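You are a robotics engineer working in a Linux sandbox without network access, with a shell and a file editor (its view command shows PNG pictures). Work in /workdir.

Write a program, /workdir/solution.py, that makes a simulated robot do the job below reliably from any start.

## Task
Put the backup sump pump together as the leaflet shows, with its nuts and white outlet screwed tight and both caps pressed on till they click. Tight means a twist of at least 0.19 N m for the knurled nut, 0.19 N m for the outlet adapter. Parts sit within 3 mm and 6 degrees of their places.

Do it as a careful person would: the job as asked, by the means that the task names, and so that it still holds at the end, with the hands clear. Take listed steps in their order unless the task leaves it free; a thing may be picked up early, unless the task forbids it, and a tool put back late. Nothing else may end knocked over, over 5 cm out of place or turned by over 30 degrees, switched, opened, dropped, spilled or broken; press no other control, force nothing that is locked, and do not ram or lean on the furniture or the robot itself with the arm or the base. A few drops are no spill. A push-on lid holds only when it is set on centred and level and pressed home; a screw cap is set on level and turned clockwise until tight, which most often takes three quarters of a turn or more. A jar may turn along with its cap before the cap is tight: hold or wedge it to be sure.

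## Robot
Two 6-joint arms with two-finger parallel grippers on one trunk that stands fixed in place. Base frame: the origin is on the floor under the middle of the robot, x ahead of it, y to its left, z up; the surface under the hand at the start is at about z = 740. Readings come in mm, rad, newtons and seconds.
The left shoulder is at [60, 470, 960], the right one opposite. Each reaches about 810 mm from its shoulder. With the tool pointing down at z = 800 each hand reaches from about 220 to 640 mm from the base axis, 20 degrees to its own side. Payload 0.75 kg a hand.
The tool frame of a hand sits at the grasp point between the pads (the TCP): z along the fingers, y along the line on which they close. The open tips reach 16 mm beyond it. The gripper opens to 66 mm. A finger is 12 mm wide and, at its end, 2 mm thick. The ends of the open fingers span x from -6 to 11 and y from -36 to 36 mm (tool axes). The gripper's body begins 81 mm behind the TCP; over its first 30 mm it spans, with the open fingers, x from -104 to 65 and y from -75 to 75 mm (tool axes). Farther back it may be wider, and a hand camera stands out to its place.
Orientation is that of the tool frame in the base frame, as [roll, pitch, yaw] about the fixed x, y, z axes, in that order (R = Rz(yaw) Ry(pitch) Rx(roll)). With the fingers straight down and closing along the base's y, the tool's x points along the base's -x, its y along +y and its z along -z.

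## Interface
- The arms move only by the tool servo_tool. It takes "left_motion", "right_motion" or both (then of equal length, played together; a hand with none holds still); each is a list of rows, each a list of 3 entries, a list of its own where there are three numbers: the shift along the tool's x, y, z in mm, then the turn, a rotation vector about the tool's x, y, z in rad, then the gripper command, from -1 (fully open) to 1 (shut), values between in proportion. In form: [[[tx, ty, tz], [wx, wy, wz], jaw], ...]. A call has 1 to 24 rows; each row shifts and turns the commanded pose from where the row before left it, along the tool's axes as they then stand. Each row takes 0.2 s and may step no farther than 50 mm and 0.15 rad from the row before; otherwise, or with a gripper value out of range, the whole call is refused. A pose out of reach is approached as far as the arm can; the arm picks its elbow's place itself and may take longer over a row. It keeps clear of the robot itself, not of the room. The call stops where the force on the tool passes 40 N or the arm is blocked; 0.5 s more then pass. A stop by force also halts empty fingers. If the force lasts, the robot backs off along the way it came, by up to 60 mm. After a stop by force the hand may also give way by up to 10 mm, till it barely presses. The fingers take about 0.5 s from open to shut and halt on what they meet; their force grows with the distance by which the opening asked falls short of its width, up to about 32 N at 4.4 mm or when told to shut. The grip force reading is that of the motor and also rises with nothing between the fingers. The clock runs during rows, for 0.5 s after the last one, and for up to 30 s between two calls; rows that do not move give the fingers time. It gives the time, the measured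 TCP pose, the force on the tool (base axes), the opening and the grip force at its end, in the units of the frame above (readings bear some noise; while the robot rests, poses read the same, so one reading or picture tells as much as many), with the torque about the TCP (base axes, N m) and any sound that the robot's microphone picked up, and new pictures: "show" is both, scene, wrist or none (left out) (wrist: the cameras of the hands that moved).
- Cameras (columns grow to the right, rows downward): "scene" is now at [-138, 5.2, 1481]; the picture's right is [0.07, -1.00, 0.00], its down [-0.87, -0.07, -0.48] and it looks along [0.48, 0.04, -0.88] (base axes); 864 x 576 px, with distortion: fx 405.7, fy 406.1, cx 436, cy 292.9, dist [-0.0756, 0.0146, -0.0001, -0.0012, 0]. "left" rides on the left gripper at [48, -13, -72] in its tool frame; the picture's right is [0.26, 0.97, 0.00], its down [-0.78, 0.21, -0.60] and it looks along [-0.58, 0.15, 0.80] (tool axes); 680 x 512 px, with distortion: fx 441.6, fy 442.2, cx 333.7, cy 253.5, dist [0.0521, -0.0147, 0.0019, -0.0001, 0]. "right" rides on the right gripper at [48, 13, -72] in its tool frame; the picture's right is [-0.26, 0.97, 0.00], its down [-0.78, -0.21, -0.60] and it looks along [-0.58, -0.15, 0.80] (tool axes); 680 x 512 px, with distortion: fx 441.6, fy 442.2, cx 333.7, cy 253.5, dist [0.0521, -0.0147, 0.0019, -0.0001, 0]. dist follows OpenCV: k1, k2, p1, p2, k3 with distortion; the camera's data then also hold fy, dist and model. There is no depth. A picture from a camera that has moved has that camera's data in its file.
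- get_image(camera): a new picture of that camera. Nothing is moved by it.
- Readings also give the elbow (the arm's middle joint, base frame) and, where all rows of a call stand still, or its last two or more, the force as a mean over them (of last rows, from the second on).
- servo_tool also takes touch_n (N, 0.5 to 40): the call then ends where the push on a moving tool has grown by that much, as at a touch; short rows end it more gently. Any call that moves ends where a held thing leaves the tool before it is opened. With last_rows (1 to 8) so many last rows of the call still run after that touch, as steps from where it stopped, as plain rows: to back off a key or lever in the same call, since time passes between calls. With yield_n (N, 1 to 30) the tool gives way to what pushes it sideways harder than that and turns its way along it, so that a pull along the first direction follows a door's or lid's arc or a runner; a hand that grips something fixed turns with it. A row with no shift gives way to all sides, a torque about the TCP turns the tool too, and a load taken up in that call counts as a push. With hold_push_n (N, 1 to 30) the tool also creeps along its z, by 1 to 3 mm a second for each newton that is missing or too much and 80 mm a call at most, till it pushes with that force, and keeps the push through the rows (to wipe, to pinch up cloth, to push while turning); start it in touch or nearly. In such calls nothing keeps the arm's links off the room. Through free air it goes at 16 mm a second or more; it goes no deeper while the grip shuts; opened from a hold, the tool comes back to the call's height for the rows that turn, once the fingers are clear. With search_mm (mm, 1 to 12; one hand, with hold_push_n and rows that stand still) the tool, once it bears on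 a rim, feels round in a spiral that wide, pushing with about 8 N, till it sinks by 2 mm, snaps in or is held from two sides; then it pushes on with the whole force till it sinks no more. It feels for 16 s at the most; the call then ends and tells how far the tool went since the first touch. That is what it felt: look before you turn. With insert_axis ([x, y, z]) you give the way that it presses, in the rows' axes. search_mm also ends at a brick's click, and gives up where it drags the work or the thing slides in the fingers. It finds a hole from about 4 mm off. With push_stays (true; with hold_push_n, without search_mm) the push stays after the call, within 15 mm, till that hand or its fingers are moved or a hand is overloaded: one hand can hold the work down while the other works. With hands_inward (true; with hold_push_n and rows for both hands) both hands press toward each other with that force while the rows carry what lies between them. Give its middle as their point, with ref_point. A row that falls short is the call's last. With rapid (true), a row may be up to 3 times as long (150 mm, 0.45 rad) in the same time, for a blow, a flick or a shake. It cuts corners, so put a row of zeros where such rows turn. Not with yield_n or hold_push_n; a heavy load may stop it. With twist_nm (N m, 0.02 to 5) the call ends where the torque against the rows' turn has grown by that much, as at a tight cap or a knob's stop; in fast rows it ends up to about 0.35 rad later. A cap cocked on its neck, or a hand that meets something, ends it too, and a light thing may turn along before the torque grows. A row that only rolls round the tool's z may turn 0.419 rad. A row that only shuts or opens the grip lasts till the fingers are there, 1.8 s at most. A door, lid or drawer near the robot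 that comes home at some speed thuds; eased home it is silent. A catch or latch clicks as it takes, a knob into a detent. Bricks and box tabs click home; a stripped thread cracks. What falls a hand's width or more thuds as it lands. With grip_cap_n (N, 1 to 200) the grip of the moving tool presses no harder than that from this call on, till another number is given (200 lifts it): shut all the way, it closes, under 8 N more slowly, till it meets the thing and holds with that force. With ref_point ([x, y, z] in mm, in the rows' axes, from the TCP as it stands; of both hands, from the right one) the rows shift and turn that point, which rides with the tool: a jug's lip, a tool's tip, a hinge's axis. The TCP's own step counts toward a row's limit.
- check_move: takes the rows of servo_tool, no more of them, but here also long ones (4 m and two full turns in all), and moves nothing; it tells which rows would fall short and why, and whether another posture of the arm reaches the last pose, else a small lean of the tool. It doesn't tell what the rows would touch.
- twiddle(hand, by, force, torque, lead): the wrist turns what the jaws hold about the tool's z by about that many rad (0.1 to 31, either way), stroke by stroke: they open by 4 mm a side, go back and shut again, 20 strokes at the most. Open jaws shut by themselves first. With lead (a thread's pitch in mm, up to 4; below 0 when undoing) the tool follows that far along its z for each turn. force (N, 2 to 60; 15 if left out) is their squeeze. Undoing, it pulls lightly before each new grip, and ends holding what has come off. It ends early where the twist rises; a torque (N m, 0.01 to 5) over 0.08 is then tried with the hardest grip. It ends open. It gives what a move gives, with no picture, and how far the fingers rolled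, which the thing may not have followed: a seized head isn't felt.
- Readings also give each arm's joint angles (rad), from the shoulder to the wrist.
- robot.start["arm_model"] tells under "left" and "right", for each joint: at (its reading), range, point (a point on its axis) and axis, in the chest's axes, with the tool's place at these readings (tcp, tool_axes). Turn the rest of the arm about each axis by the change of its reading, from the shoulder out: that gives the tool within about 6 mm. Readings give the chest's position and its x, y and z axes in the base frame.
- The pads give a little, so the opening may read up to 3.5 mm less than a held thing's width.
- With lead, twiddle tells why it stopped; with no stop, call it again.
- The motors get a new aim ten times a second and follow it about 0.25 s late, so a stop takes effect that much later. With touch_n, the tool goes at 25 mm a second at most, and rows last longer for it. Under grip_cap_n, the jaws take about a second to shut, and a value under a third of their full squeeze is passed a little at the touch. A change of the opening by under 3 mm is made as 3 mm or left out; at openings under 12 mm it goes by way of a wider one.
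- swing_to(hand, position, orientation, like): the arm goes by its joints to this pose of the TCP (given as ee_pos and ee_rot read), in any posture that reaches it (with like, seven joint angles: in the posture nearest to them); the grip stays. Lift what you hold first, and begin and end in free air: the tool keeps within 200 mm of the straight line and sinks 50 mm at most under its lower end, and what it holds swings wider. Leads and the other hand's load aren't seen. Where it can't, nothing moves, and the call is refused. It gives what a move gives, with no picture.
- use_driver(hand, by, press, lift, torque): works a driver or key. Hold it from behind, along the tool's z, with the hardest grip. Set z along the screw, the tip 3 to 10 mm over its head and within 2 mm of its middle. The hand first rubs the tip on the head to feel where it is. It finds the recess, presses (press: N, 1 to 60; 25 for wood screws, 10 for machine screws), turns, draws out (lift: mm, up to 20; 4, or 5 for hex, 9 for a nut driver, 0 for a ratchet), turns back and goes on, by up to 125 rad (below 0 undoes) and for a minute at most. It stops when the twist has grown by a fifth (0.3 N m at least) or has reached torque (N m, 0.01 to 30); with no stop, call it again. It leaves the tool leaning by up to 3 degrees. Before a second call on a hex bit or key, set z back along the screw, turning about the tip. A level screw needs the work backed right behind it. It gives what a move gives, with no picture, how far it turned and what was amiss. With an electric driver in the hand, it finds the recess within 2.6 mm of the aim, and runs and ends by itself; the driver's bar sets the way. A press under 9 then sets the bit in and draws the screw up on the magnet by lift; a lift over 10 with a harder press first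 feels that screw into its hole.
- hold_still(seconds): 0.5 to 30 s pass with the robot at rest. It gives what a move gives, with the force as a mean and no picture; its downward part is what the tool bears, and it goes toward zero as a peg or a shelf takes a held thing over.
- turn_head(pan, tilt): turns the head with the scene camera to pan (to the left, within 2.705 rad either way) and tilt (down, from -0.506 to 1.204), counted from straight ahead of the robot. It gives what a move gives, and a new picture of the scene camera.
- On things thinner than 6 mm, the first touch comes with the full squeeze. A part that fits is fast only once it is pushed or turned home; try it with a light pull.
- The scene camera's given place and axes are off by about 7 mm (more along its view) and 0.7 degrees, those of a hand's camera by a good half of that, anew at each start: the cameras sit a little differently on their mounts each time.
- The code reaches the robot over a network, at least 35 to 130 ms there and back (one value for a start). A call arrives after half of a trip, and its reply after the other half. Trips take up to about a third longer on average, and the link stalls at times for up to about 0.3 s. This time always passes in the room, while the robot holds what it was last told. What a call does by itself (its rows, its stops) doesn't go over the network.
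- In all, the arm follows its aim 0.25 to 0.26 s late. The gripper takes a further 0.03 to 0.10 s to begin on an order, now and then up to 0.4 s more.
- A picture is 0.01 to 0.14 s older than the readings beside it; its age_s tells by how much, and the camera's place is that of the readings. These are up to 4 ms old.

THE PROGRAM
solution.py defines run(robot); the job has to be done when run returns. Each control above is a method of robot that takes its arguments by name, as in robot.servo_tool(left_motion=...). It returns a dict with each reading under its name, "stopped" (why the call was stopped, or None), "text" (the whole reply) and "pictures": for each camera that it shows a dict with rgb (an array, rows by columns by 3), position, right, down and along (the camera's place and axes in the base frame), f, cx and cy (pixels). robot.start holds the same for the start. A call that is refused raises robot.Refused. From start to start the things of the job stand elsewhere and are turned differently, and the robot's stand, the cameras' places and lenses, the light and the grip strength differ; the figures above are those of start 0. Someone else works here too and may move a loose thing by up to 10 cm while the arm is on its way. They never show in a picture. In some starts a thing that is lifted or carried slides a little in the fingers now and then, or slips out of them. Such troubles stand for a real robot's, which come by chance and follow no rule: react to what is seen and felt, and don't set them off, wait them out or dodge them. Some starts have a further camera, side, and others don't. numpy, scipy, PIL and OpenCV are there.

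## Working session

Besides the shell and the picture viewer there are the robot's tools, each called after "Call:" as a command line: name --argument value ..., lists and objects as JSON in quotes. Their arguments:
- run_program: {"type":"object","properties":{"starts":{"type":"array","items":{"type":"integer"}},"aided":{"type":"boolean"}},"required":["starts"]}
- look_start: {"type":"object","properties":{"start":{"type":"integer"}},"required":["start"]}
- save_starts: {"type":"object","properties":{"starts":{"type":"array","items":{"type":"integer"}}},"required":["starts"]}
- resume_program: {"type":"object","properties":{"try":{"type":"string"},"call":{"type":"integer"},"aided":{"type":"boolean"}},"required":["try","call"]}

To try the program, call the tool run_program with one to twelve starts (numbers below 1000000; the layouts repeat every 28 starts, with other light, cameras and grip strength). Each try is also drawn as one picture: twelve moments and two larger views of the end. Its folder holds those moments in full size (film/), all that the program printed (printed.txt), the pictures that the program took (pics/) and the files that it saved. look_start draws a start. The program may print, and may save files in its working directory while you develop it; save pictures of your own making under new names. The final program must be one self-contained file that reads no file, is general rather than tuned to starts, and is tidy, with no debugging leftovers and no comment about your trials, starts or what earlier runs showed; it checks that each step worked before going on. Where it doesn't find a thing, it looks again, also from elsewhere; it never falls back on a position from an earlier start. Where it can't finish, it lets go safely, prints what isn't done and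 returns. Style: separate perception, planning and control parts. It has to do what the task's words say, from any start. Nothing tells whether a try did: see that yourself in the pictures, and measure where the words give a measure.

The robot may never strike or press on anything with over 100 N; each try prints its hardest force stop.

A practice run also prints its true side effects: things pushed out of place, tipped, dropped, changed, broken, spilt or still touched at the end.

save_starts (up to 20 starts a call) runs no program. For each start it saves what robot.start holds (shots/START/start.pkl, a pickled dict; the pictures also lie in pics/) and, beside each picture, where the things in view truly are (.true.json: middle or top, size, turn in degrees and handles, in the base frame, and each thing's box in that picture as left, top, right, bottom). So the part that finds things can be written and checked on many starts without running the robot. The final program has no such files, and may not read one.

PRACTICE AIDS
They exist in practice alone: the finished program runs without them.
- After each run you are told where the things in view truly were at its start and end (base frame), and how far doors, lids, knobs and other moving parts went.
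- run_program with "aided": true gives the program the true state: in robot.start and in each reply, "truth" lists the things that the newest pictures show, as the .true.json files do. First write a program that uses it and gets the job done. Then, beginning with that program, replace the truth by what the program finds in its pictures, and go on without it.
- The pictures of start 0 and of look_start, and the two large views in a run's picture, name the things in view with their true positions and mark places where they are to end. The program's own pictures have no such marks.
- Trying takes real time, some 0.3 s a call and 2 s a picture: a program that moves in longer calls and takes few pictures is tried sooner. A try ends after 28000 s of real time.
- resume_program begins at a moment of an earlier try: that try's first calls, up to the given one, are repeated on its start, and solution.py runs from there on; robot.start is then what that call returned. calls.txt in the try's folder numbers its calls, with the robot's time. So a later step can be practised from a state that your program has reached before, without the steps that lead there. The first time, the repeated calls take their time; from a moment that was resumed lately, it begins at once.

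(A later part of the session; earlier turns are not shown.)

```bash
cd /workdir/dev/src; cat 00_head.py 10_geometry.py 20_parts.py
```

```text
"""Assemble the backup sump pump with two soft arms and their hand cameras.

The file has five parts: geometry, the parts of the pump, perception, planning and control.
Lengths are in mm and angles in rad; a pose is a 4 x 4 matrix.
"""
import itertools
import re
from dataclasses import dataclass

import cv2
import numpy as np
from scipy import ndimage
from scipy.optimize import least_squares
from scipy.spatial.distance import cdist
from scipy.spatial.transform import Rotation


# ======================================================================================
# Geometry
# ======================================================================================

X, Y, Z = range(3)
TABLE = 740.0
SIDE = {'left': 1.0, 'right': -1.0}
OTHER = {'left': 'right', 'right': 'left'}
SHOULDER = {hand: np.array([60.0, 470.0 * side, 960.0]) for hand, side in SIDE.items()}
JOINT_AXES = (Z, Y, Y, Z, Y, Z)
JOINT_ORIGINS = ((0, 0, 0), (0, 0, 0), (60, 0, 300), (0, 0, 200), (0, 0, 100), (0, 0, 105))
UPPER_ARM, FOREARM, HAND_LENGTH = np.hypot(60, 300), 300.0, 200.0
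ELBOW_STRAIGHT = np.arctan2(60, 300)
LINK_MASSES = ((1, 0.8, (20, 0, 200)), (2, 0.4, (0, 0, 100)), (3, 0.45, (0, 0, 60)), (5, 0.9, (0, 0, 0)))
FINGERTIP = 16.0
PAD_TIP = np.array([3.0, 0.0, FINGERTIP])
OPEN = 66.0
UP = np.array([0.0, 0.0, 1.0])


def turn(axis, angle):
    angle = np.asarray(angle, float)
    pose = np.tile(np.eye(4), angle.shape + (1, 1))
    i, j = (axis + 1) % 3, (axis + 2) % 3
    pose[..., i, i] = pose[..., j, j] = np.cos(angle)
    pose[..., j, i] = np.sin(angle)
    pose[..., i, j] = -np.sin(angle)
    return pose


def shift(offset):
    offset = np.asarray(offset, float)
    pose = np.tile(np.eye(4), offset.shape[:-1] + (1, 1))
    pose[..., :3, 3] = offset
    return pose


def lift(height):
    return shift(np.multiply.outer(height, (0, 0, 1)))


def inverse(pose):
    return np.linalg.inv(pose)


def carry(pose, points):
    """Points of a frame, in the frame that holds the pose."""
    return points @ np.swapaxes(pose[..., :3, :3], -1, -2) + pose[..., None, :3, 3]


def spot(pose, point):
    return pose[..., :3, :3] @ np.asarray(point, float) + pose[..., :3, 3]


def from_twist(twist):
    pose = shift(twist[:3])
    pose[:3, :3] = Rotation.from_rotvec(twist[3:]).as_matrix()
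    return pose


def to_twist(pose):
    return np.r_[pose[:3, 3], Rotation.from_matrix(pose[:3, :3]).as_rotvec()]


def adjoint(pose):
    """Matrix that takes a twist from a frame into the frame that holds its pose."""
    result = np.kron(np.eye(2), pose[:3, :3])
    result[:3, 3:] = np.cross(pose[:3, 3], pose[:3, :3], axis=0)
    return result


def norm(vectors):
    return np.linalg.norm(vectors, axis=-1)


def unit(vectors):
    return vectors / np.maximum(norm(vectors), 1e-9)[..., None]


def wrap(angle):
    return (angle + np.pi) % (2 * np.pi) - np.pi


def bearing(vector):
    return np.arctan2(vector[..., 1], vector[..., 0])


def heading(angle):
    return np.stack([np.cos(angle), np.sin(angle), 0 * angle], -1)


def tilt_of(pose):
    return np.arccos(np.clip(pose[..., 2, 2], -1, 1))


def pointing(yaw, lean):
    """Tool turned fingers down, closing level, with the fingers leaning towards the bearing yaw."""
    return turn(Z, yaw) @ turn(Y, np.pi - np.asarray(lean))


def link_frames(joints):
    """Frames of the six joints and of the tool, seen from the shoulder."""
    frames, pose = [], np.eye(4)
    for i, (axis, origin) in enumerate(zip(JOINT_AXES, JOINT_ORIGINS)):
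        pose = pose @ shift(origin) @ turn(axis, joints[..., i])
        frames.append(pose)
    return frames + [pose @ lift(HAND_LENGTH - JOINT_ORIGINS[5][2])]


def joints_for(pose):
    """Joint angles, elbow up, for tool poses seen from the shoulder; the elbow is straight if out of reach."""
    wrist = spot(pose, (0, 0, -HAND_LENGTH))
    cosine = (norm(wrist) ** 2 - UPPER_ARM ** 2 - FOREARM ** 2) / (2 * UPPER_ARM * FOREARM)
    bend = np.arccos(np.clip(cosine, -1, 1))
    waist, elbow = bearing(wrist), bend + ELBOW_STRAIGHT
    shoulder = (np.arctan2(norm(wrist[..., :2]), wrist[..., 2]) - ELBOW_STRAIGHT
                - np.arctan2(FOREARM * np.sin(bend), UPPER_ARM + FOREARM * np.cos(bend)))
    rest = turn(Y, -shoulder - elbow) @ turn(Z, -waist) @ pose
    return np.stack([waist, shoulder, elbow, bearing(rest[..., :3, 2]), tilt_of(rest),
                     np.arctan2(rest[..., 2, 1], -rest[..., 2, 0])], -1)


def tip_motion(joints):
    """How the fingertips shift and turn for a turn of each joint."""
    frames = link_frames(joints)
    tip = spot(frames[6], PAD_TIP)
    return np.array([np.r_[np.cross(frame[:3, axis], tip - frame[:3, 3]), frame[:3, axis]]
                     for frame, axis in zip(frames, JOINT_AXES)]).T


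def gravity_torques(joints, masses=LINK_MASSES):
    """Torque in N m that masses (link, kg, centre), by default the arm's own, put on each joint."""
    frames = link_frames(joints)
    torques = np.zeros(np.shape(joints))
    for link, mass, centre in masses:
        for i in range(link + 1):
            lever, axis = spot(frames[link], centre) - frames[i][..., :3, 3], frames[i][..., :3, JOINT_AXES[i]]
            torques[..., i] += (axis[..., 1] * lever[..., 0] - axis[..., 0] * lever[..., 1]) * mass * 9.81e-3
    return torques


def load_torques(joints, mass):
    return gravity_torques(joints, [(5, mass, (0, 0, HAND_LENGTH - JOINT_ORIGINS[5][2]))])


def shoulder_torque(joints, mass):
    return (gravity_torques(joints) + load_torques(joints, mass))[..., 1]


def finger_corners(length):
    """Corners (x, distance outside the opening) of a finger's section at a length from its tip."""
    back, front = -1.8 - 0.354 * length, 8 + 0.204 * length
    inner, outer = 0.097 * length, 2.3 + 0.424 * length
    return np.array([(back, inner), (front, inner), (front, outer), (back, outer)])


def finger_point(side, corner, length, width):
    x, outside = finger_corners(length)[corner]
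    return np.array([x, side * (width / 2 + outside), FINGERTIP - length])


def hand_spheres(hand, width):
    """Spheres (x, y, z, radius) that fill the gripper, in the tool frame."""
    spheres = [(x, y, -97, 18) for x in (-8, 8) for y in np.linspace(-63, 63, 6)]
    spheres += [(55, -13 * SIDE[hand], -88, 15), (-82, 0, -125, 30), (-45, 0, -125, 22), (0, 0, -130, 33),
                (0, 0, -165, 33), (0, 0, -200, 38)]
    for side in (-1, 1):
        spheres += [(x, side * (width / 2 + 21), -64, 15) for x in (-18, 0, 18)]
        for length in (1.5, 5, 9.5, 15, 22, 30, 40, 52, 66):
            (back, inner), _, (front, outer), _ = finger_corners(length)
            radius = (outer - inner) / 2
            spheres += [(x, side * (width / 2 + inner + radius), FINGERTIP - length, radius)
                        for x in np.linspace(back + 0.8 * radius, front - 0.8 * radius, 3)]
    return np.array(spheres)


def corner_distance(a, b):
    """Signed distance from the region where both a and b are negative."""
    return np.hypot(np.maximum(a, 0), np.maximum(b, 0)) + np.minimum(np.maximum(a, b), 0)


# ======================================================================================
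# The parts of the pump
# ======================================================================================

MATERIALS = ('table', 'wood', 'mirror', 'dark', 'steel', 'brass', 'white', 'grey', 'green', 'yellow', 'red', 'orange',
             'blue')


class Shape:
    """A rigid thing made of upright bodies of revolution and of boxes.

    A body is (x, y, profile). Its profile names materials and lists (radius, height) corners, from the
    bottom round the outside to the top. A box is (low corner, high corner, yaw, material). The solids are
    upright tubes (x, y, inner radius, outer radius, bottom, top) that stand in for it in collision checks.
    """

    def __init__(self, *bodies, boxes=(), solids=None):
        faces, rims = [], []
        for x, y, profile in bodies:
            corners, material = [], 0
            for entry in profile:
                if isinstance(entry, str):
                    material = MATERIALS.index(entry)
                else:
                    corners.append((*entry, material))
            faces += [(x, y, *a[:2], *b) for a, b in zip(corners, corners[1:])]
            normals = [unit(np.array([b[1] - a[1], a[0] - b[0]])) for a, b in zip(corners, corners[1:])]
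            for corner, below, above in zip(corners, normals[:1] + normals, normals + normals[-1:]):
                if corner[0] > 0 and (below @ above < 0.99 or below is above):
                    rims.append((x, y, *corner[:2], *unit(below + above)))
        self.faces, self.rims = np.array(faces, float).reshape(-1, 7), np.array(rims, float).reshape(-1, 6)
        self.boxes = [(np.array(low, float), np.array(high, float), turn(Z, yaw)[:3, :3]) for low, high, yaw, _ in boxes]
        self.materials = np.array([face[6] for face in faces] + [MATERIALS.index(box[3]) for box in boxes])
        self.hull = self.outline(np.array([0.0, 0.0, 1e4]), 8.0)[0]
        self.height, self.radius = self.hull[:, 2].max(), norm(self.hull[:, :2]).max()
        self.solids = np.array(solids or [(0, 0, 0, self.radius, 0, self.height)], float)
        self.round = len(bodies) == 1 and not boxes

    def distance(self, points):
        """Signed distance of points from the solids."""
        x, y, z = np.moveaxis(points.astype(np.float32), -1, 0)[..., None]
        cx, cy, inner, outer, low, high = self.solids.astype(np.float32).T
        radius = np.hypot(x - cx, y - cy)
        across = np.maximum(radius - outer, np.where(inner > 0, inner - radius, -np.inf))
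        return corner_distance(across, np.maximum(z - high, low - z)).min(-1)

    def cast(self, origin, rays):
        """Distance along each ray to the shape (infinite for a miss) and the face that it meets."""
        x, y, r0, z0, r1, z1, _ = self.faces.T
        ox, oy, (dx, dy, dz) = origin[0] - x, origin[1] - y, rays.T[:, :, None]
        flat = z0 == z1
        with np.errstate(all='ignore'):
            slope = np.where(flat, 0, (r1 - r0) / (z1 - z0))
            radius = r0 + slope * (origin[2] - z0)
            a, b = dx * dx + dy * dy - (slope * dz) ** 2, ox * dx + oy * dy - radius * slope * dz
            root = np.sqrt(b * b - a * (ox * ox + oy * oy - radius * radius))
            depth = np.full(a.shape, np.inf)
            for t in ((-b - root) / a, (-b + root) / a):
                z = origin[2] + t * dz
                depth = np.where(~flat & (t > 0) & ((z - z0) * (z - z1) <= 0) & (t < depth), t, depth)
            t = (z0 - origin[2]) / dz
            radius = np.hypot(ox + t * dx, oy + t * dy)
            depth = np.where(flat & (t > 0) & ((radius - r0) * (radius - r1) <= 0), t, depth)
            for low, high, axes in self.boxes:
                a, b = (low - origin @ axes) / (rays @ axes), (high - origin @ axes) / (rays @ axes)
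                near, far = np.minimum(a, b).max(1), np.maximum(a, b).min(1)
                depth = np.c_[depth, np.where((near < far) & (near > 0), near, np.inf)]
        return depth.min(1), depth.argmin(1)

    def outline(self, eye, step):
        """Points, tangents and outward normals of all lines that may show as edges from the eye."""
        lines = []

        def add(points, tangents, normals):
            lines.append(np.hstack(np.broadcast_arrays(points, tangents, normals)))

        def add_straight(start, end, normal):
            count = max(1, int(norm(end - start) / step))
            add(start + np.outer((np.arange(count) + 0.5) / count, end - start), unit(end - start), normal)

        for x, y, radius, z, outward, upward in self.rims:
            count = int(np.clip(2 * np.pi * radius / step, 8, 120))
            radial = heading((np.arange(count) + 0.5) * 2 * np.pi / count)
            add((x, y, z) + radius * radial, np.cross(UP, radial), outward * radial + upward * UP)
        for x, y, r0, z0, r1, z1, _ in self.faces:
            outward, upward = unit(np.array([z1 - z0, r0 - r1]))
            sight = eye - (x, y, z0)
            if outward > 0.2 and z1 - z0 > 0.7 * step:
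                cosine = (r0 - upward * sight[2] / outward) / max(norm(sight[:2]), 1e-6)
                for radial in heading(bearing(sight) + np.arccos(cosine) * np.array([-1, 1])) if abs(cosine) < 1 else ():
                    add_straight((x, y, z0) + r0 * radial, (x, y, z1) + r1 * radial, outward * radial + upward * UP)
        for low, high, axes in self.boxes:
            for a, b in itertools.combinations(np.array(list(itertools.product((0, 1), repeat=3))), 2):
                if np.abs(a - b).sum() == 1:
                    add_straight(axes @ np.where(a, high, low), axes @ np.where(b, high, low), axes @ unit(a + b - 1.0))
        return np.hsplit(np.vstack(lines), 3)


def lathe(*profile, solids=None):
    return Shape((0, 0, profile), solids=solids)


STUD_ANGLES = np.radians([90, 210, 330])
STUDS = 64 * heading(STUD_ANGLES)[:, :2]
OUTLET, SOCKET = (118.0, 0.0), (-116.0, 0.0)
PINS = ((-8.0, 0.0), (8.0, 0.0))
PLAIN = ('shaft', 'rack')
IN_RACK = {'shaft': (60.0, 0.0, 4.0), 'rod': (-60.0, 0.0, 4.0)}

SHAPES = {
    'housing': Shape(
        (0, 0, ['dark', (0, 0), (73, 0), (76, 3), (76, 43), (74, 46), (44, 46), (44, 50), (41, 50), (41, 22),
                (4.5, 22), (4.5, 2)]),
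        (*OUTLET, ['dark', (0, 0), (25, 0), (25, 50), (19.6, 50), 'brass', (19.6, 60), (17.8, 62), (14.7, 62),
                   (14.7, 42), 'dark', (9, 42), (9, 10)]),
        (*SOCKET, ['dark', (0, 0), (15, 0), (15, 30), (6.5, 30), (4.7, 28.5), (4.7, 5)]),
        *[(x, y, ['dark', (2.8, 46), (2.8, 70), 'steel', (2.8, 83), (2, 84), (0, 84)]) for x, y in STUDS],
        boxes=[((70, -15, 0), (98, 15, 30), 0, 'dark'), ((-105, -9, 0), (-70, 9, 17), 0, 'dark')],
        solids=[(0, 0, 0, 76, 0, 22), (0, 0, 41, 76, 0, 46), (0, 0, 41, 44, 0, 50), (85, 0, 0, 17, 0, 30),
                (*OUTLET, 0, 25, 0, 42), (*OUTLET, 14.7, 25, 0, 50), (*OUTLET, 14.7, 19.6, 0, 62),
                (*SOCKET, 0, 15, 0, 30), (-82, 0, 0, 10, 0, 17), (-95, 0, 0, 10, 0, 17),
                *[(x, y, 0, 3, 0, 84) for x, y in STUDS]]),
    'shaft': lathe('mirror', (0, 0), (2.7, 0), (4, 1.5), (4, 74.5), 'steel', (2.7, 76), (0, 76)),
    'impeller': lathe('yellow', (4.3, 0), (38, 0), (38, 3), (12, 3), (12, 18), 'mirror', (12, 34), 'dark', (12, 49.5),
                      (10, 52), (4.3, 52), (4.3, 0), solids=[(0, 0, 0, 38, 0, 14), (0, 0, 0, 12, 0, 52)]),
    'ring': lathe('red', (45.7, 0), (53, 0), (53, 6), (45.7, 6), (45.7, 0), solids=[(0, 0, 45.7, 53, 0, 6)]),
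    'motor': Shape(
        (0, 0, ['green', (0, 0), (55, 0), (55, 5.5), (28, 5.5), (28, 60), (26, 62), (20, 62), 'dark', (20, 67), (0, 67)]),
        *[(x, y, ['green', (3.3, 0), (10, 0), (10, 20), (3.3, 20), 'dark', (3.3, 0)]) for x, y in STUDS],
        *[(x, y, ['brass', (2.9, 67), (2.9, 73), (0, 73)]) for x, y in PINS],
        solids=[(0, 0, 0, 55, 0, 12), (0, 0, 0, 28, 0, 62), (0, 0, 0, 20, 0, 67), (0, 0, 0, 11, 0, 73),
                *[(x, y, 0, 10, 0, 20) for x, y in STUDS]]),
    'nut': lathe('mirror', (3, 0), (8, 0), (8, 3.9), (12, 3.9), (12, 16.6), 'steel', (3, 16.6), 'dark', (3, 0)),
    'poppet': lathe('blue', (0, 0), (6.3, 0), (6.3, 8), (13.4, 8), (13.4, 12), (5.9, 12), (5.9, 37), (5, 38), (0, 38),
                    solids=[(0, 0, 0, 13.4, 0, 12), (0, 0, 0, 5.9, 0, 38)]),
    'adapter': lathe('white', (20, 0), (25.8, 0), (25.8, 24), (21.5, 24), (21.5, 47), (18, 47), (17, 45.5), (17, 25),
                     (10.7, 25), 'dark', (10.7, 12), solids=[(0, 0, 0, 25.8, 0, 24), (0, 0, 0, 21.5, 0, 47)]),
    'riser': lathe('grey', (13, 0), (15.5, 0), (16.7, 1.2), (16.7, 78.8), (15.5, 80), (13, 80), (13, 0)),
    'rod': lathe('brass', (0, 0), (2.7, 0), (4, 1.5), (4, 18), (6.2, 18), (6.2, 21), (4, 21), (4, 133.5), (2.7, 135),
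                 (0, 135), solids=[(0, 0, 0, 4, 0, 135), (0, 0, 0, 6.2, 18, 21)]),
    'bumper': lathe('dark', (4.3, 0), (11, 0), (11, 14), (4.3, 14), (4.3, 0)),
    'float': lathe('orange', (5.5, 0), (19, 0), (24, 5), (24, 45), (19, 50), (5.5, 50), (5.5, 0)),
    'cap': lathe('dark', (0, 0), (24.7, 0), (24.7, 17), (20, 20), (0, 20)),
    'stop': lathe('red', (0, 0), (10.4, 0), (10.4, 15.5), (8, 19), (0, 19)),
    'rack': Shape(
        (0, 0, ['dark', (7, 22.05), (0, 22.05)]),
        boxes=[((-85, -20, 21.5), (85, 20, 22), 0, 'wood'), ((-85, -20, 0), (85, 20, 21.5), 0, 'table')],
        solids=[(x, 0, 0, 23, 0, 22) for x in np.linspace(-70, 70, 7)]),
}
```

```bash
cd /workdir/dev/src; cat 30_vision.py
```

```text
# ======================================================================================
# Perception: single pictures
# ======================================================================================

# Brightness, red over green and blue over green, as logarithms.
TONE_AXES = np.array([[1 / 3, 1 / 3, 1 / 3], [1, -1, 0], [0, -1, 1]], np.float32)
TONE_WEIGHTS = np.array([0.6, 1.3, 1.3])
# Each material's tone against that of the bench top, and its spread.
TONES, TONE_SPREADS = np.array([
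    [(-0.10, 0.00, 0.00), (0.22, 0.025, 0.03)],
    [(0.28, 0.00, 0.01), (0.12, 0.025, 0.03)],
    [(-0.30, 0.00, 0.02), (0.30, 0.04, 0.06)],
    [(-0.93, -0.08, 0.16), (0.38, 0.06, 0.08)],
    [(0.12, -0.10, 0.19), (0.36, 0.05, 0.07)],
    [(-0.50, 0.15, -0.50), (0.48, 0.10, 0.24)],
    [(0.05, -0.08, 0.15), (0.28, 0.035, 0.055)],
    [(-0.10, -0.09, 0.17), (0.24, 0.04, 0.06)],
    [(-0.58, -0.47, 0.13), (0.40, 0.14, 0.07)],
    [(-0.40, 0.24, -0.87), (0.36, 0.09, 0.34)],
    [(-0.52, 0.70, 0.00), (0.32, 0.18, 0.12)],
    [(-0.35, 0.50, -0.40), (0.30, 0.13, 0.18)],
    [(-0.48, -0.50, 0.66), (0.28, 0.14, 0.12)],
], np.float32).transpose(1, 0, 2)
SHINY = [MATERIALS.index(name) for name in ('mirror', 'steel', 'brass', 'grey')]
MIRROR = MATERIALS.index('mirror')
TONE_LOW, TONE_STEP, TONE_COUNT = np.float32([-2.0, -1.0, -1.8]), np.float32([0.1, 0.02, 0.025]), (32, 116, 120)


def likeness_tables():
    """For each material and each tone, how much that tone speaks for the material, from 0 to 1."""
    tones = TONE_LOW + TONE_STEP * np.indices(TONE_COUNT, np.float32).reshape(3, -1).T
    densities = np.array([(1 + (((tones - tone) / spread) ** 2).sum(1) / 8) ** -5.5 / spread.prod()
                          for tone, spread in zip(TONES, TONE_SPREADS)])
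    densities[MIRROR] = 0
    return densities / (0.9 * densities + 0.1 * densities.max(0) + 0.5 * densities[0] * (densities != densities[0]) + 4)


LIKENESS = likeness_tables()


class Picture:
    """One undistorted picture of a hand camera. Poses and points given to it are in the camera's frame."""

    def __init__(self, data):
        self.lens = np.array([[data['f'], 0, data['cx']], [0, data.get('fy', data['f']), data['cy']], [0, 0, 1.0]])
        distortion = np.array(data.get('dist', np.zeros(5)), float)
        self.rgb = cv2.undistort(np.ascontiguousarray(data['rgb']), self.lens, distortion)
        self.smooth = cv2.GaussianBlur(self.rgb.astype(np.float32), (0, 0), 0.7)
        self.tone = np.log(cv2.GaussianBlur(self.smooth, (0, 0), 0.8) + 12) @ TONE_AXES.T
        self.size = np.array(self.rgb.shape[1::-1])
        inside = cv2.undistort(np.full(self.rgb.shape[:2], 255, np.uint8), self.lens, distortion)
        self.free = cv2.erode(inside, np.ones((5, 5)), borderValue=0) > 250
        self.bench = np.zeros(3, np.float32)
        self.maps = {}
        self.data = data  # dev

    def project(self, points):
        pixels = points @ self.lens.T
        return pixels[..., :2] / np.maximum(pixels[..., 2:], 1e-3)

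    def rays(self, pixels):
        return unit(np.c_[pixels, np.ones(len(pixels))] @ np.linalg.inv(self.lens).T)

    def grid(self, step, low=(0, 0), high=None):
        high = self.size if high is None else high
        return np.stack(np.meshgrid(np.arange(low[0], high[0], step), np.arange(low[1], high[1], step)), -1)

    def at(self, layer, pixels):
        index = np.clip(np.rint(pixels), 0, self.size - 1).astype(int)
        return layer[index[..., 1], index[..., 0]]

    def mark(self, layer, points, margin):
        """Set a layer to 1 within the outline of the points and a margin round it."""
        if points[:, 2].mean() > 10:
            outline = cv2.convexHull(np.clip(self.project(points), -9000, 9000).astype(np.int32))
            cv2.fillConvexPoly(layer, outline, 1)
            cv2.polylines(layer, [outline], True, 1, 2 * margin)

    def hide_fingers(self, mount, width):
        hidden = np.zeros(self.free.shape, np.uint8)
        for side in (-1, 1):
            finger = [finger_point(side, corner, length, width) for corner in range(4) for length in (0, 80)]
            root = [(x, side * (width / 2 + y), z) for y in (8, 34)
                    for x, z in ((15, -32), (26, -44), (30, -56), (30, -70), (-10, -70), (-10, -32))]
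            for points in (finger, root):
                self.mark(hidden, carry(inverse(mount), np.array(points, float)), 4)
        self.free &= hidden == 0

    def hide_balls(self, centres, radii):
        hidden = np.zeros(self.free.shape, np.uint8)
        for centre, radius in zip(centres, radii):
            self.mark(hidden, centre + (radius + 2) * heading(np.arange(8) * np.pi / 4), 1)
        self.free &= hidden == 0

    def likeness(self, material):
        """Map from 0 to 1 of how much each pixel looks like the material."""
        if 'index' not in self.maps:
            index = np.rint((self.tone - self.bench - TONE_LOW) / TONE_STEP).astype(np.int32)
            self.maps['index'] = np.ravel_multi_index(np.moveaxis(index, -1, 0), TONE_COUNT, mode='clip')
        if material not in self.maps:
            self.maps[material] = LIKENESS[material][self.maps['index']]
        return self.maps[material]

    def find_edges(self, pixels, normals, behind, ahead, reach):
        """Offset along each normal to the likeliest edge between two materials, and its strength (0 for none)."""
        line = pixels[:, None] + normals[:, None] * np.arange(-reach - 2, reach + 3)[:, None]
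        along = normals[:, None, ::-1] * (1, -1)
        colour = sum(cv2.remap(self.smooth, (line + along * k).astype(np.float32), None, cv2.INTER_LINEAR,
                               borderMode=cv2.BORDER_REPLICATE) for k in (-1.5, 0, 1.5)) / 3
        step = colour[:, 2:] - colour[:, :-2]
        change = (step / ((colour[:, 2:] + colour[:, :-2]) / 2 + 12)) @ TONE_AXES.T * TONE_WEIGHTS
        expected = np.einsum('nsk,nk->ns', change, unit((TONES[ahead] - TONES[behind]) * TONE_WEIGHTS))
        shading, shiny = np.abs(change[..., 0]), np.isin(behind, SHINY) | np.isin(ahead, SHINY)
        expected = np.where(shiny[:, None], np.maximum(expected, 0.6 * shading), expected)
        contrast = np.where((behind == ahead)[:, None], shading, expected)[:, 1:-1].clip(0)
        size = norm(step)
        peak = (size[:, 1:-1] >= size[:, :-2]) & (size[:, 1:-1] > size[:, 2:]) & self.at(self.free, line[:, 2:-2])
        strength = peak * contrast / (contrast + 0.12)
        offsets = np.arange(-reach, reach + 1)
        best, rows = (strength * np.exp(-(offsets / reach) ** 2)).argmax(1), np.arange(len(pixels))
        before, top, after = (size[rows, best + k] for k in range(3))
        fine = np.clip(0.5 * (before - after) / np.minimum(before - 2 * top + after, -1e-6), -0.5, 0.5)
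        return offsets[best] + fine, strength[rows, best] * (strength[rows, best] > 0.13)


def nominal_mount(hand):
    axes = turn(Z, np.radians(-14.8) * SIDE[hand]) @ turn(Y, np.radians(-36.6)) @ turn(Z, np.pi / 2)
    return shift((48, -13 * SIDE[hand], -72)) @ axes


def fit_mount(hand, pictures):
    """The camera's true pose on the tool, from the edges of the open fingers."""
    points, directions, insides = [], [], []
    for side in (-1, 1):
        for start, end, count in (((0, 0), (1, 0), 5), ((2, 0), (2, 45), 16), ((0, 0), (0, 45), 16)):
            a, b = finger_point(side, *start, OPEN), finger_point(side, *end, OPEN)
            points += list(a + np.outer((np.arange(count) + 0.7) / (count + 0.4), b - a))
            directions += [b - a] * count
            insides += [(0, side * (OPEN / 2 + 6), -12)] * count
    points, directions, insides = np.array(points), np.array(directions), np.array(insides)
    dark, table = np.full(len(points), MATERIALS.index('dark')), np.zeros(len(points), int)

    def mount(error):
        return shift(error[:3]) @ nominal_mount(hand) @ from_twist(np.r_[0, 0, 0, error[3:]])

    def seen(error, what):
        return pictures[0].project(carry(inverse(mount(error)), what))

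    error = np.zeros(6)
    for reach in (40, 30, 20, 12, 8, 5, 4):
        pixels = seen(error, points)
        normals = unit(seen(error, points + 0.01 * directions) - pixels)[:, ::-1] * (-1, 1)
        normals *= np.sign(((pixels - seen(error, insides)) * normals).sum(1))[:, None]
        offsets, strengths = np.array([p.find_edges(pixels, normals, dark, table, reach) for p in pictures]).swapaxes(0, 1)
        weights = strengths * (strengths > 0.55) * pictures[0].at(pictures[0].free, pixels) / max(0.5, reach / 8)

        def misfit(trial):
            moved = ((seen(trial, points) - pixels) * normals).sum(1)
            return np.r_[((moved - offsets) * weights).ravel(), trial / (4, 3, 5, 0.006, 0.006, 0.006)]
        error = least_squares(misfit, error, loss='soft_l1', x_scale='jac').x
    return mount(error)


def cast_scene(scene, rays):
    """Depth, index in the scene (-1 for none), face and material that each ray meets first."""
    depth = np.full(len(rays), np.inf)
    owner, face, material = np.full(len(rays), -1), np.zeros(len(rays), int), np.zeros(len(rays), int)
    for index, (shape, pose) in enumerate(scene):
        middle = spot(pose, (0, 0, shape.height / 2))
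        near = np.flatnonzero(middle @ middle - (rays @ middle) ** 2 < shape.radius ** 2 + shape.height ** 2 / 4 + 4)
        if len(near):
            distance, hit = shape.cast(inverse(pose)[:3, 3], rays[near] @ pose[:3, :3])
            first = distance < depth[near]
            near, hit = near[first], hit[first]
            depth[near], owner[near], face[near], material[near] = distance[first], index, hit, shape.materials[hit]
    return depth, owner, face, material


def visible_edges(picture, shape, pose, others):
    """Edge points of a shape that the picture should show: points, pixels, normals and the materials on both sides."""
    eye = inverse(pose)[:3, 3]
    scene = [(shape, pose)] + others
    points, tangents, outward = shape.outline(eye, 5 * norm(eye - (0, 0, shape.height / 2)) / picture.lens[0, 0])
    placed = carry(pose, points + 0.08 * outward)
    shown = np.flatnonzero((placed[:, 2] > 20) & picture.at(picture.free, picture.project(placed)))
    shown = shown[cast_scene(scene, unit(placed[shown]))[0] > norm(placed[shown])]
    points, pixels = points[shown], picture.project(carry(pose, points[shown]))
    normals = unit(picture.project(carry(pose, points + 0.1 * tangents[shown])) - pixels)[:, ::-1] * (-1, 1)
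    beside = np.vstack([pixels + normals * offset for offset in (-0.6, 0.6, -2.2, 2.2)])
    _, owner, face, material = (layer.reshape(4, -1) for layer in cast_scene(scene, picture.rays(beside)))
    face = face + 1000 * owner
    clean = (face[0] != face[1]) & (material[:2] == material[2:]).all(0)
    clean &= (material[0] != material[1]) | (face[:2] == face[2:]).all(0)
    return points[clean], pixels[clean], normals[clean], material[0, clean], material[1, clean]


def pixel_motion(picture, pose, points, directions):
    """How far each point's pixel moves along a direction for each component of a twist in the shape's frame."""
    placed = carry(pose, points)
    gradient = directions * np.diag(picture.lens)[:2] / placed[:, 2:]
    gradient = np.c_[gradient, -(gradient * placed[:, :2]).sum(1) / placed[:, 2]] @ pose[:3, :3]
    return np.c_[gradient, np.cross(points, gradient)]


@dataclass
class Cover:
    """How well colours agree with a shape's silhouette."""
    score: float = 0.0
    offset: np.ndarray = None
    area: float = 0.0
    share: float = 0.0
    on_bench: float = 0.0


def match_colours(picture, shape, pose, others, reach=0.0):
    """Slide a shape's silhouette by up to reach pixels to where its colours are inside it and not round it."""
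    hull = carry(pose, shape.hull)
    if hull[:, 2].max() < 20:
        return Cover()
    corners = picture.project(hull[hull[:, 2] > 10])
    pad = 4 + 0.08 * min(np.ptp(corners, axis=0).max(), 400)
    low, high = np.maximum(corners.min(0) - pad, -reach - 30), np.minimum(corners.max(0) + pad, picture.size + reach + 30)
    if (high - low < 4).any():
        return Cover()
    step = max(1.2, np.sqrt((high - low).prod() / 2500))
    grid = picture.grid(step, low, high)
    pixels = grid.reshape(-1, 2)
    _, owner, _, material = cast_scene([(shape, pose)] + others, picture.rays(pixels))
    own = owner == 0
    spread = [ndimage.binary_dilation(own.reshape(grid.shape[:2]), iterations=k).ravel() for k in (1, 2 + int(3 / step))]
    band = spread[1] & ~spread[0] & (owner < 0)
    own &= material != MIRROR
    if own.sum() < 8:
        return Cover()
    inside, outside = (np.flatnonzero(mask)[::1 + mask.sum() // 300] for mask in (own, band))
    stride = max(1.0, reach / 10)
    offsets = picture.grid(stride, (-reach, -reach), (reach + 0.5, reach + 0.5)).reshape(-1, 2)

    def mean_likeness(points, materials):
        moved = pixels[points] + offsets[:, None]
        free, value = picture.at(picture.free, moved), np.zeros(moved.shape[:2])
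        for kind in np.unique(materials):
            value[:, materials == kind] = picture.at(picture.likeness(kind), moved[:, materials == kind])
        return (value * free).sum(1) / (free.sum(1) + 1e-6), free.sum(1) / max(len(points), 1)

    filled, share = mean_likeness(inside, material[inside])
    spilt, _ = mean_likeness(outside, np.full(len(outside), np.bincount(material[own]).argmax()))
    score = filled * (1 - 0.8 * spilt)
    best = (score * np.minimum(1, share / max(0.5 * share.max(), 1e-6)) - 0.05 * norm(offsets) / (reach + 1)).argmax()
    on_bench = mean_likeness(outside, np.zeros(len(outside), int))[0][best]
    return Cover(score[best], offsets[best], share[best] * own.sum() * step ** 2, share[best], on_bench)


def match_edges(picture, shape, pose, others, reach=0.0):
    """Slide a shape's edges by up to reach pixels to where the brightness changes most across them."""
    points, pixels, normals, _, _ = visible_edges(picture, shape, pose, others)
    if len(points) < 8:
        return Cover()
    offsets = picture.grid(1.5, (-reach, -reach), (reach + 0.5, reach + 0.5)).reshape(-1, 2)
    moved = pixels + offsets[:, None]
    change = np.abs(picture.at(picture.tone[..., 0], moved + 1.5 * normals) - picture.at(picture.tone[..., 0], moved - 1.5 * normals))
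    score = (picture.at(picture.free, moved) * change / (change + 0.06)).mean(1)
    best = (score - 0.1 * (norm(offsets) / (reach + 1)) ** 2).argmax()
    share = picture.at(picture.free, picture.project(carry(pose, shape.hull)) + offsets[best]).mean()
    return Cover(score[best], offsets[best], 20.0 * len(points), share, 1.0)


@dataclass
class Fit:
    """A shape's pose fitted to edges. The information and the pull are the edges' own, without the prior."""
    pose: np.ndarray
    information: np.ndarray
    pull: np.ndarray
    quality: float
    count: int
    surprise: float


def fit_edges(picture, shape, pose, prior, others, start=np.zeros(6), reach=6):
    """Fit a shape to a picture's edges, given the covariance of its pose; None if too little of it shows."""
    twist, stiffness = start.copy(), np.linalg.inv(prior)
    for reach in [r for r in (20, 13, 8, 5) if r <= reach] + [4, 3, 2]:
        fitted = pose @ from_twist(twist)
        points, pixels, normals, behind, ahead = visible_edges(picture, shape, fitted, others)
        if len(points) < 8:
            return None
        offsets, strengths = picture.find_edges(pixels, normals, behind, ahead, reach)
        motion = pixel_motion(picture, fitted, points, normals)
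        blur = np.hypot(0.35, 0.2 * picture.lens[0, 0] / carry(fitted, points)[:, 2])
        faint = np.isin(behind, (0, MIRROR)) & np.isin(ahead, (0, MIRROR))
        step = np.zeros(6)
        for width in (reach, reach / 2, reach / 3, reach / 4):
            misfit = offsets - motion @ step
            weights = np.where(faint, 0.4, 1) * strengths / (1 + (misfit / np.maximum(width, 1.5 * blur)) ** 2) ** 2
            weights = weights / blur ** 2 / max(1.0, weights.sum() / 14)
            information = motion.T @ (motion * weights[:, None])
            step = np.linalg.solve(information + stiffness, motion.T @ (weights * offsets) - stiffness @ twist)
        twist = twist + step
    misfit = offsets - motion @ step
    importance = np.where(faint | (behind == ahead), 0.3, 1.0)
    quality = importance @ ((strengths > 0) & (np.abs(misfit) < 0.6 + 1.5 * blur)) / importance.sum()
    return Fit(pose @ from_twist(twist), information, motion.T @ (weights * misfit), quality, len(points),
               twist @ stiffness @ twist)


def twist_for_offset(picture, shape, pose, prior, offset):
    """The likeliest twist that moves a shape's middle by an offset in pixels, and that middle's uncertainty."""
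    hull = carry(pose, shape.hull)
    shown = (hull[:, 2] > 20) & picture.at(picture.free, picture.project(hull))
    middle = np.tile((shape.hull[shown] if shown.any() else shape.hull).mean(0), (2, 1))
    motion = pixel_motion(picture, pose, middle, np.eye(2))
    spread = motion @ prior @ motion.T
    return prior @ motion.T @ np.linalg.solve(spread + np.eye(2), offset), np.sqrt(np.linalg.eigvalsh(spread)[-1])
```

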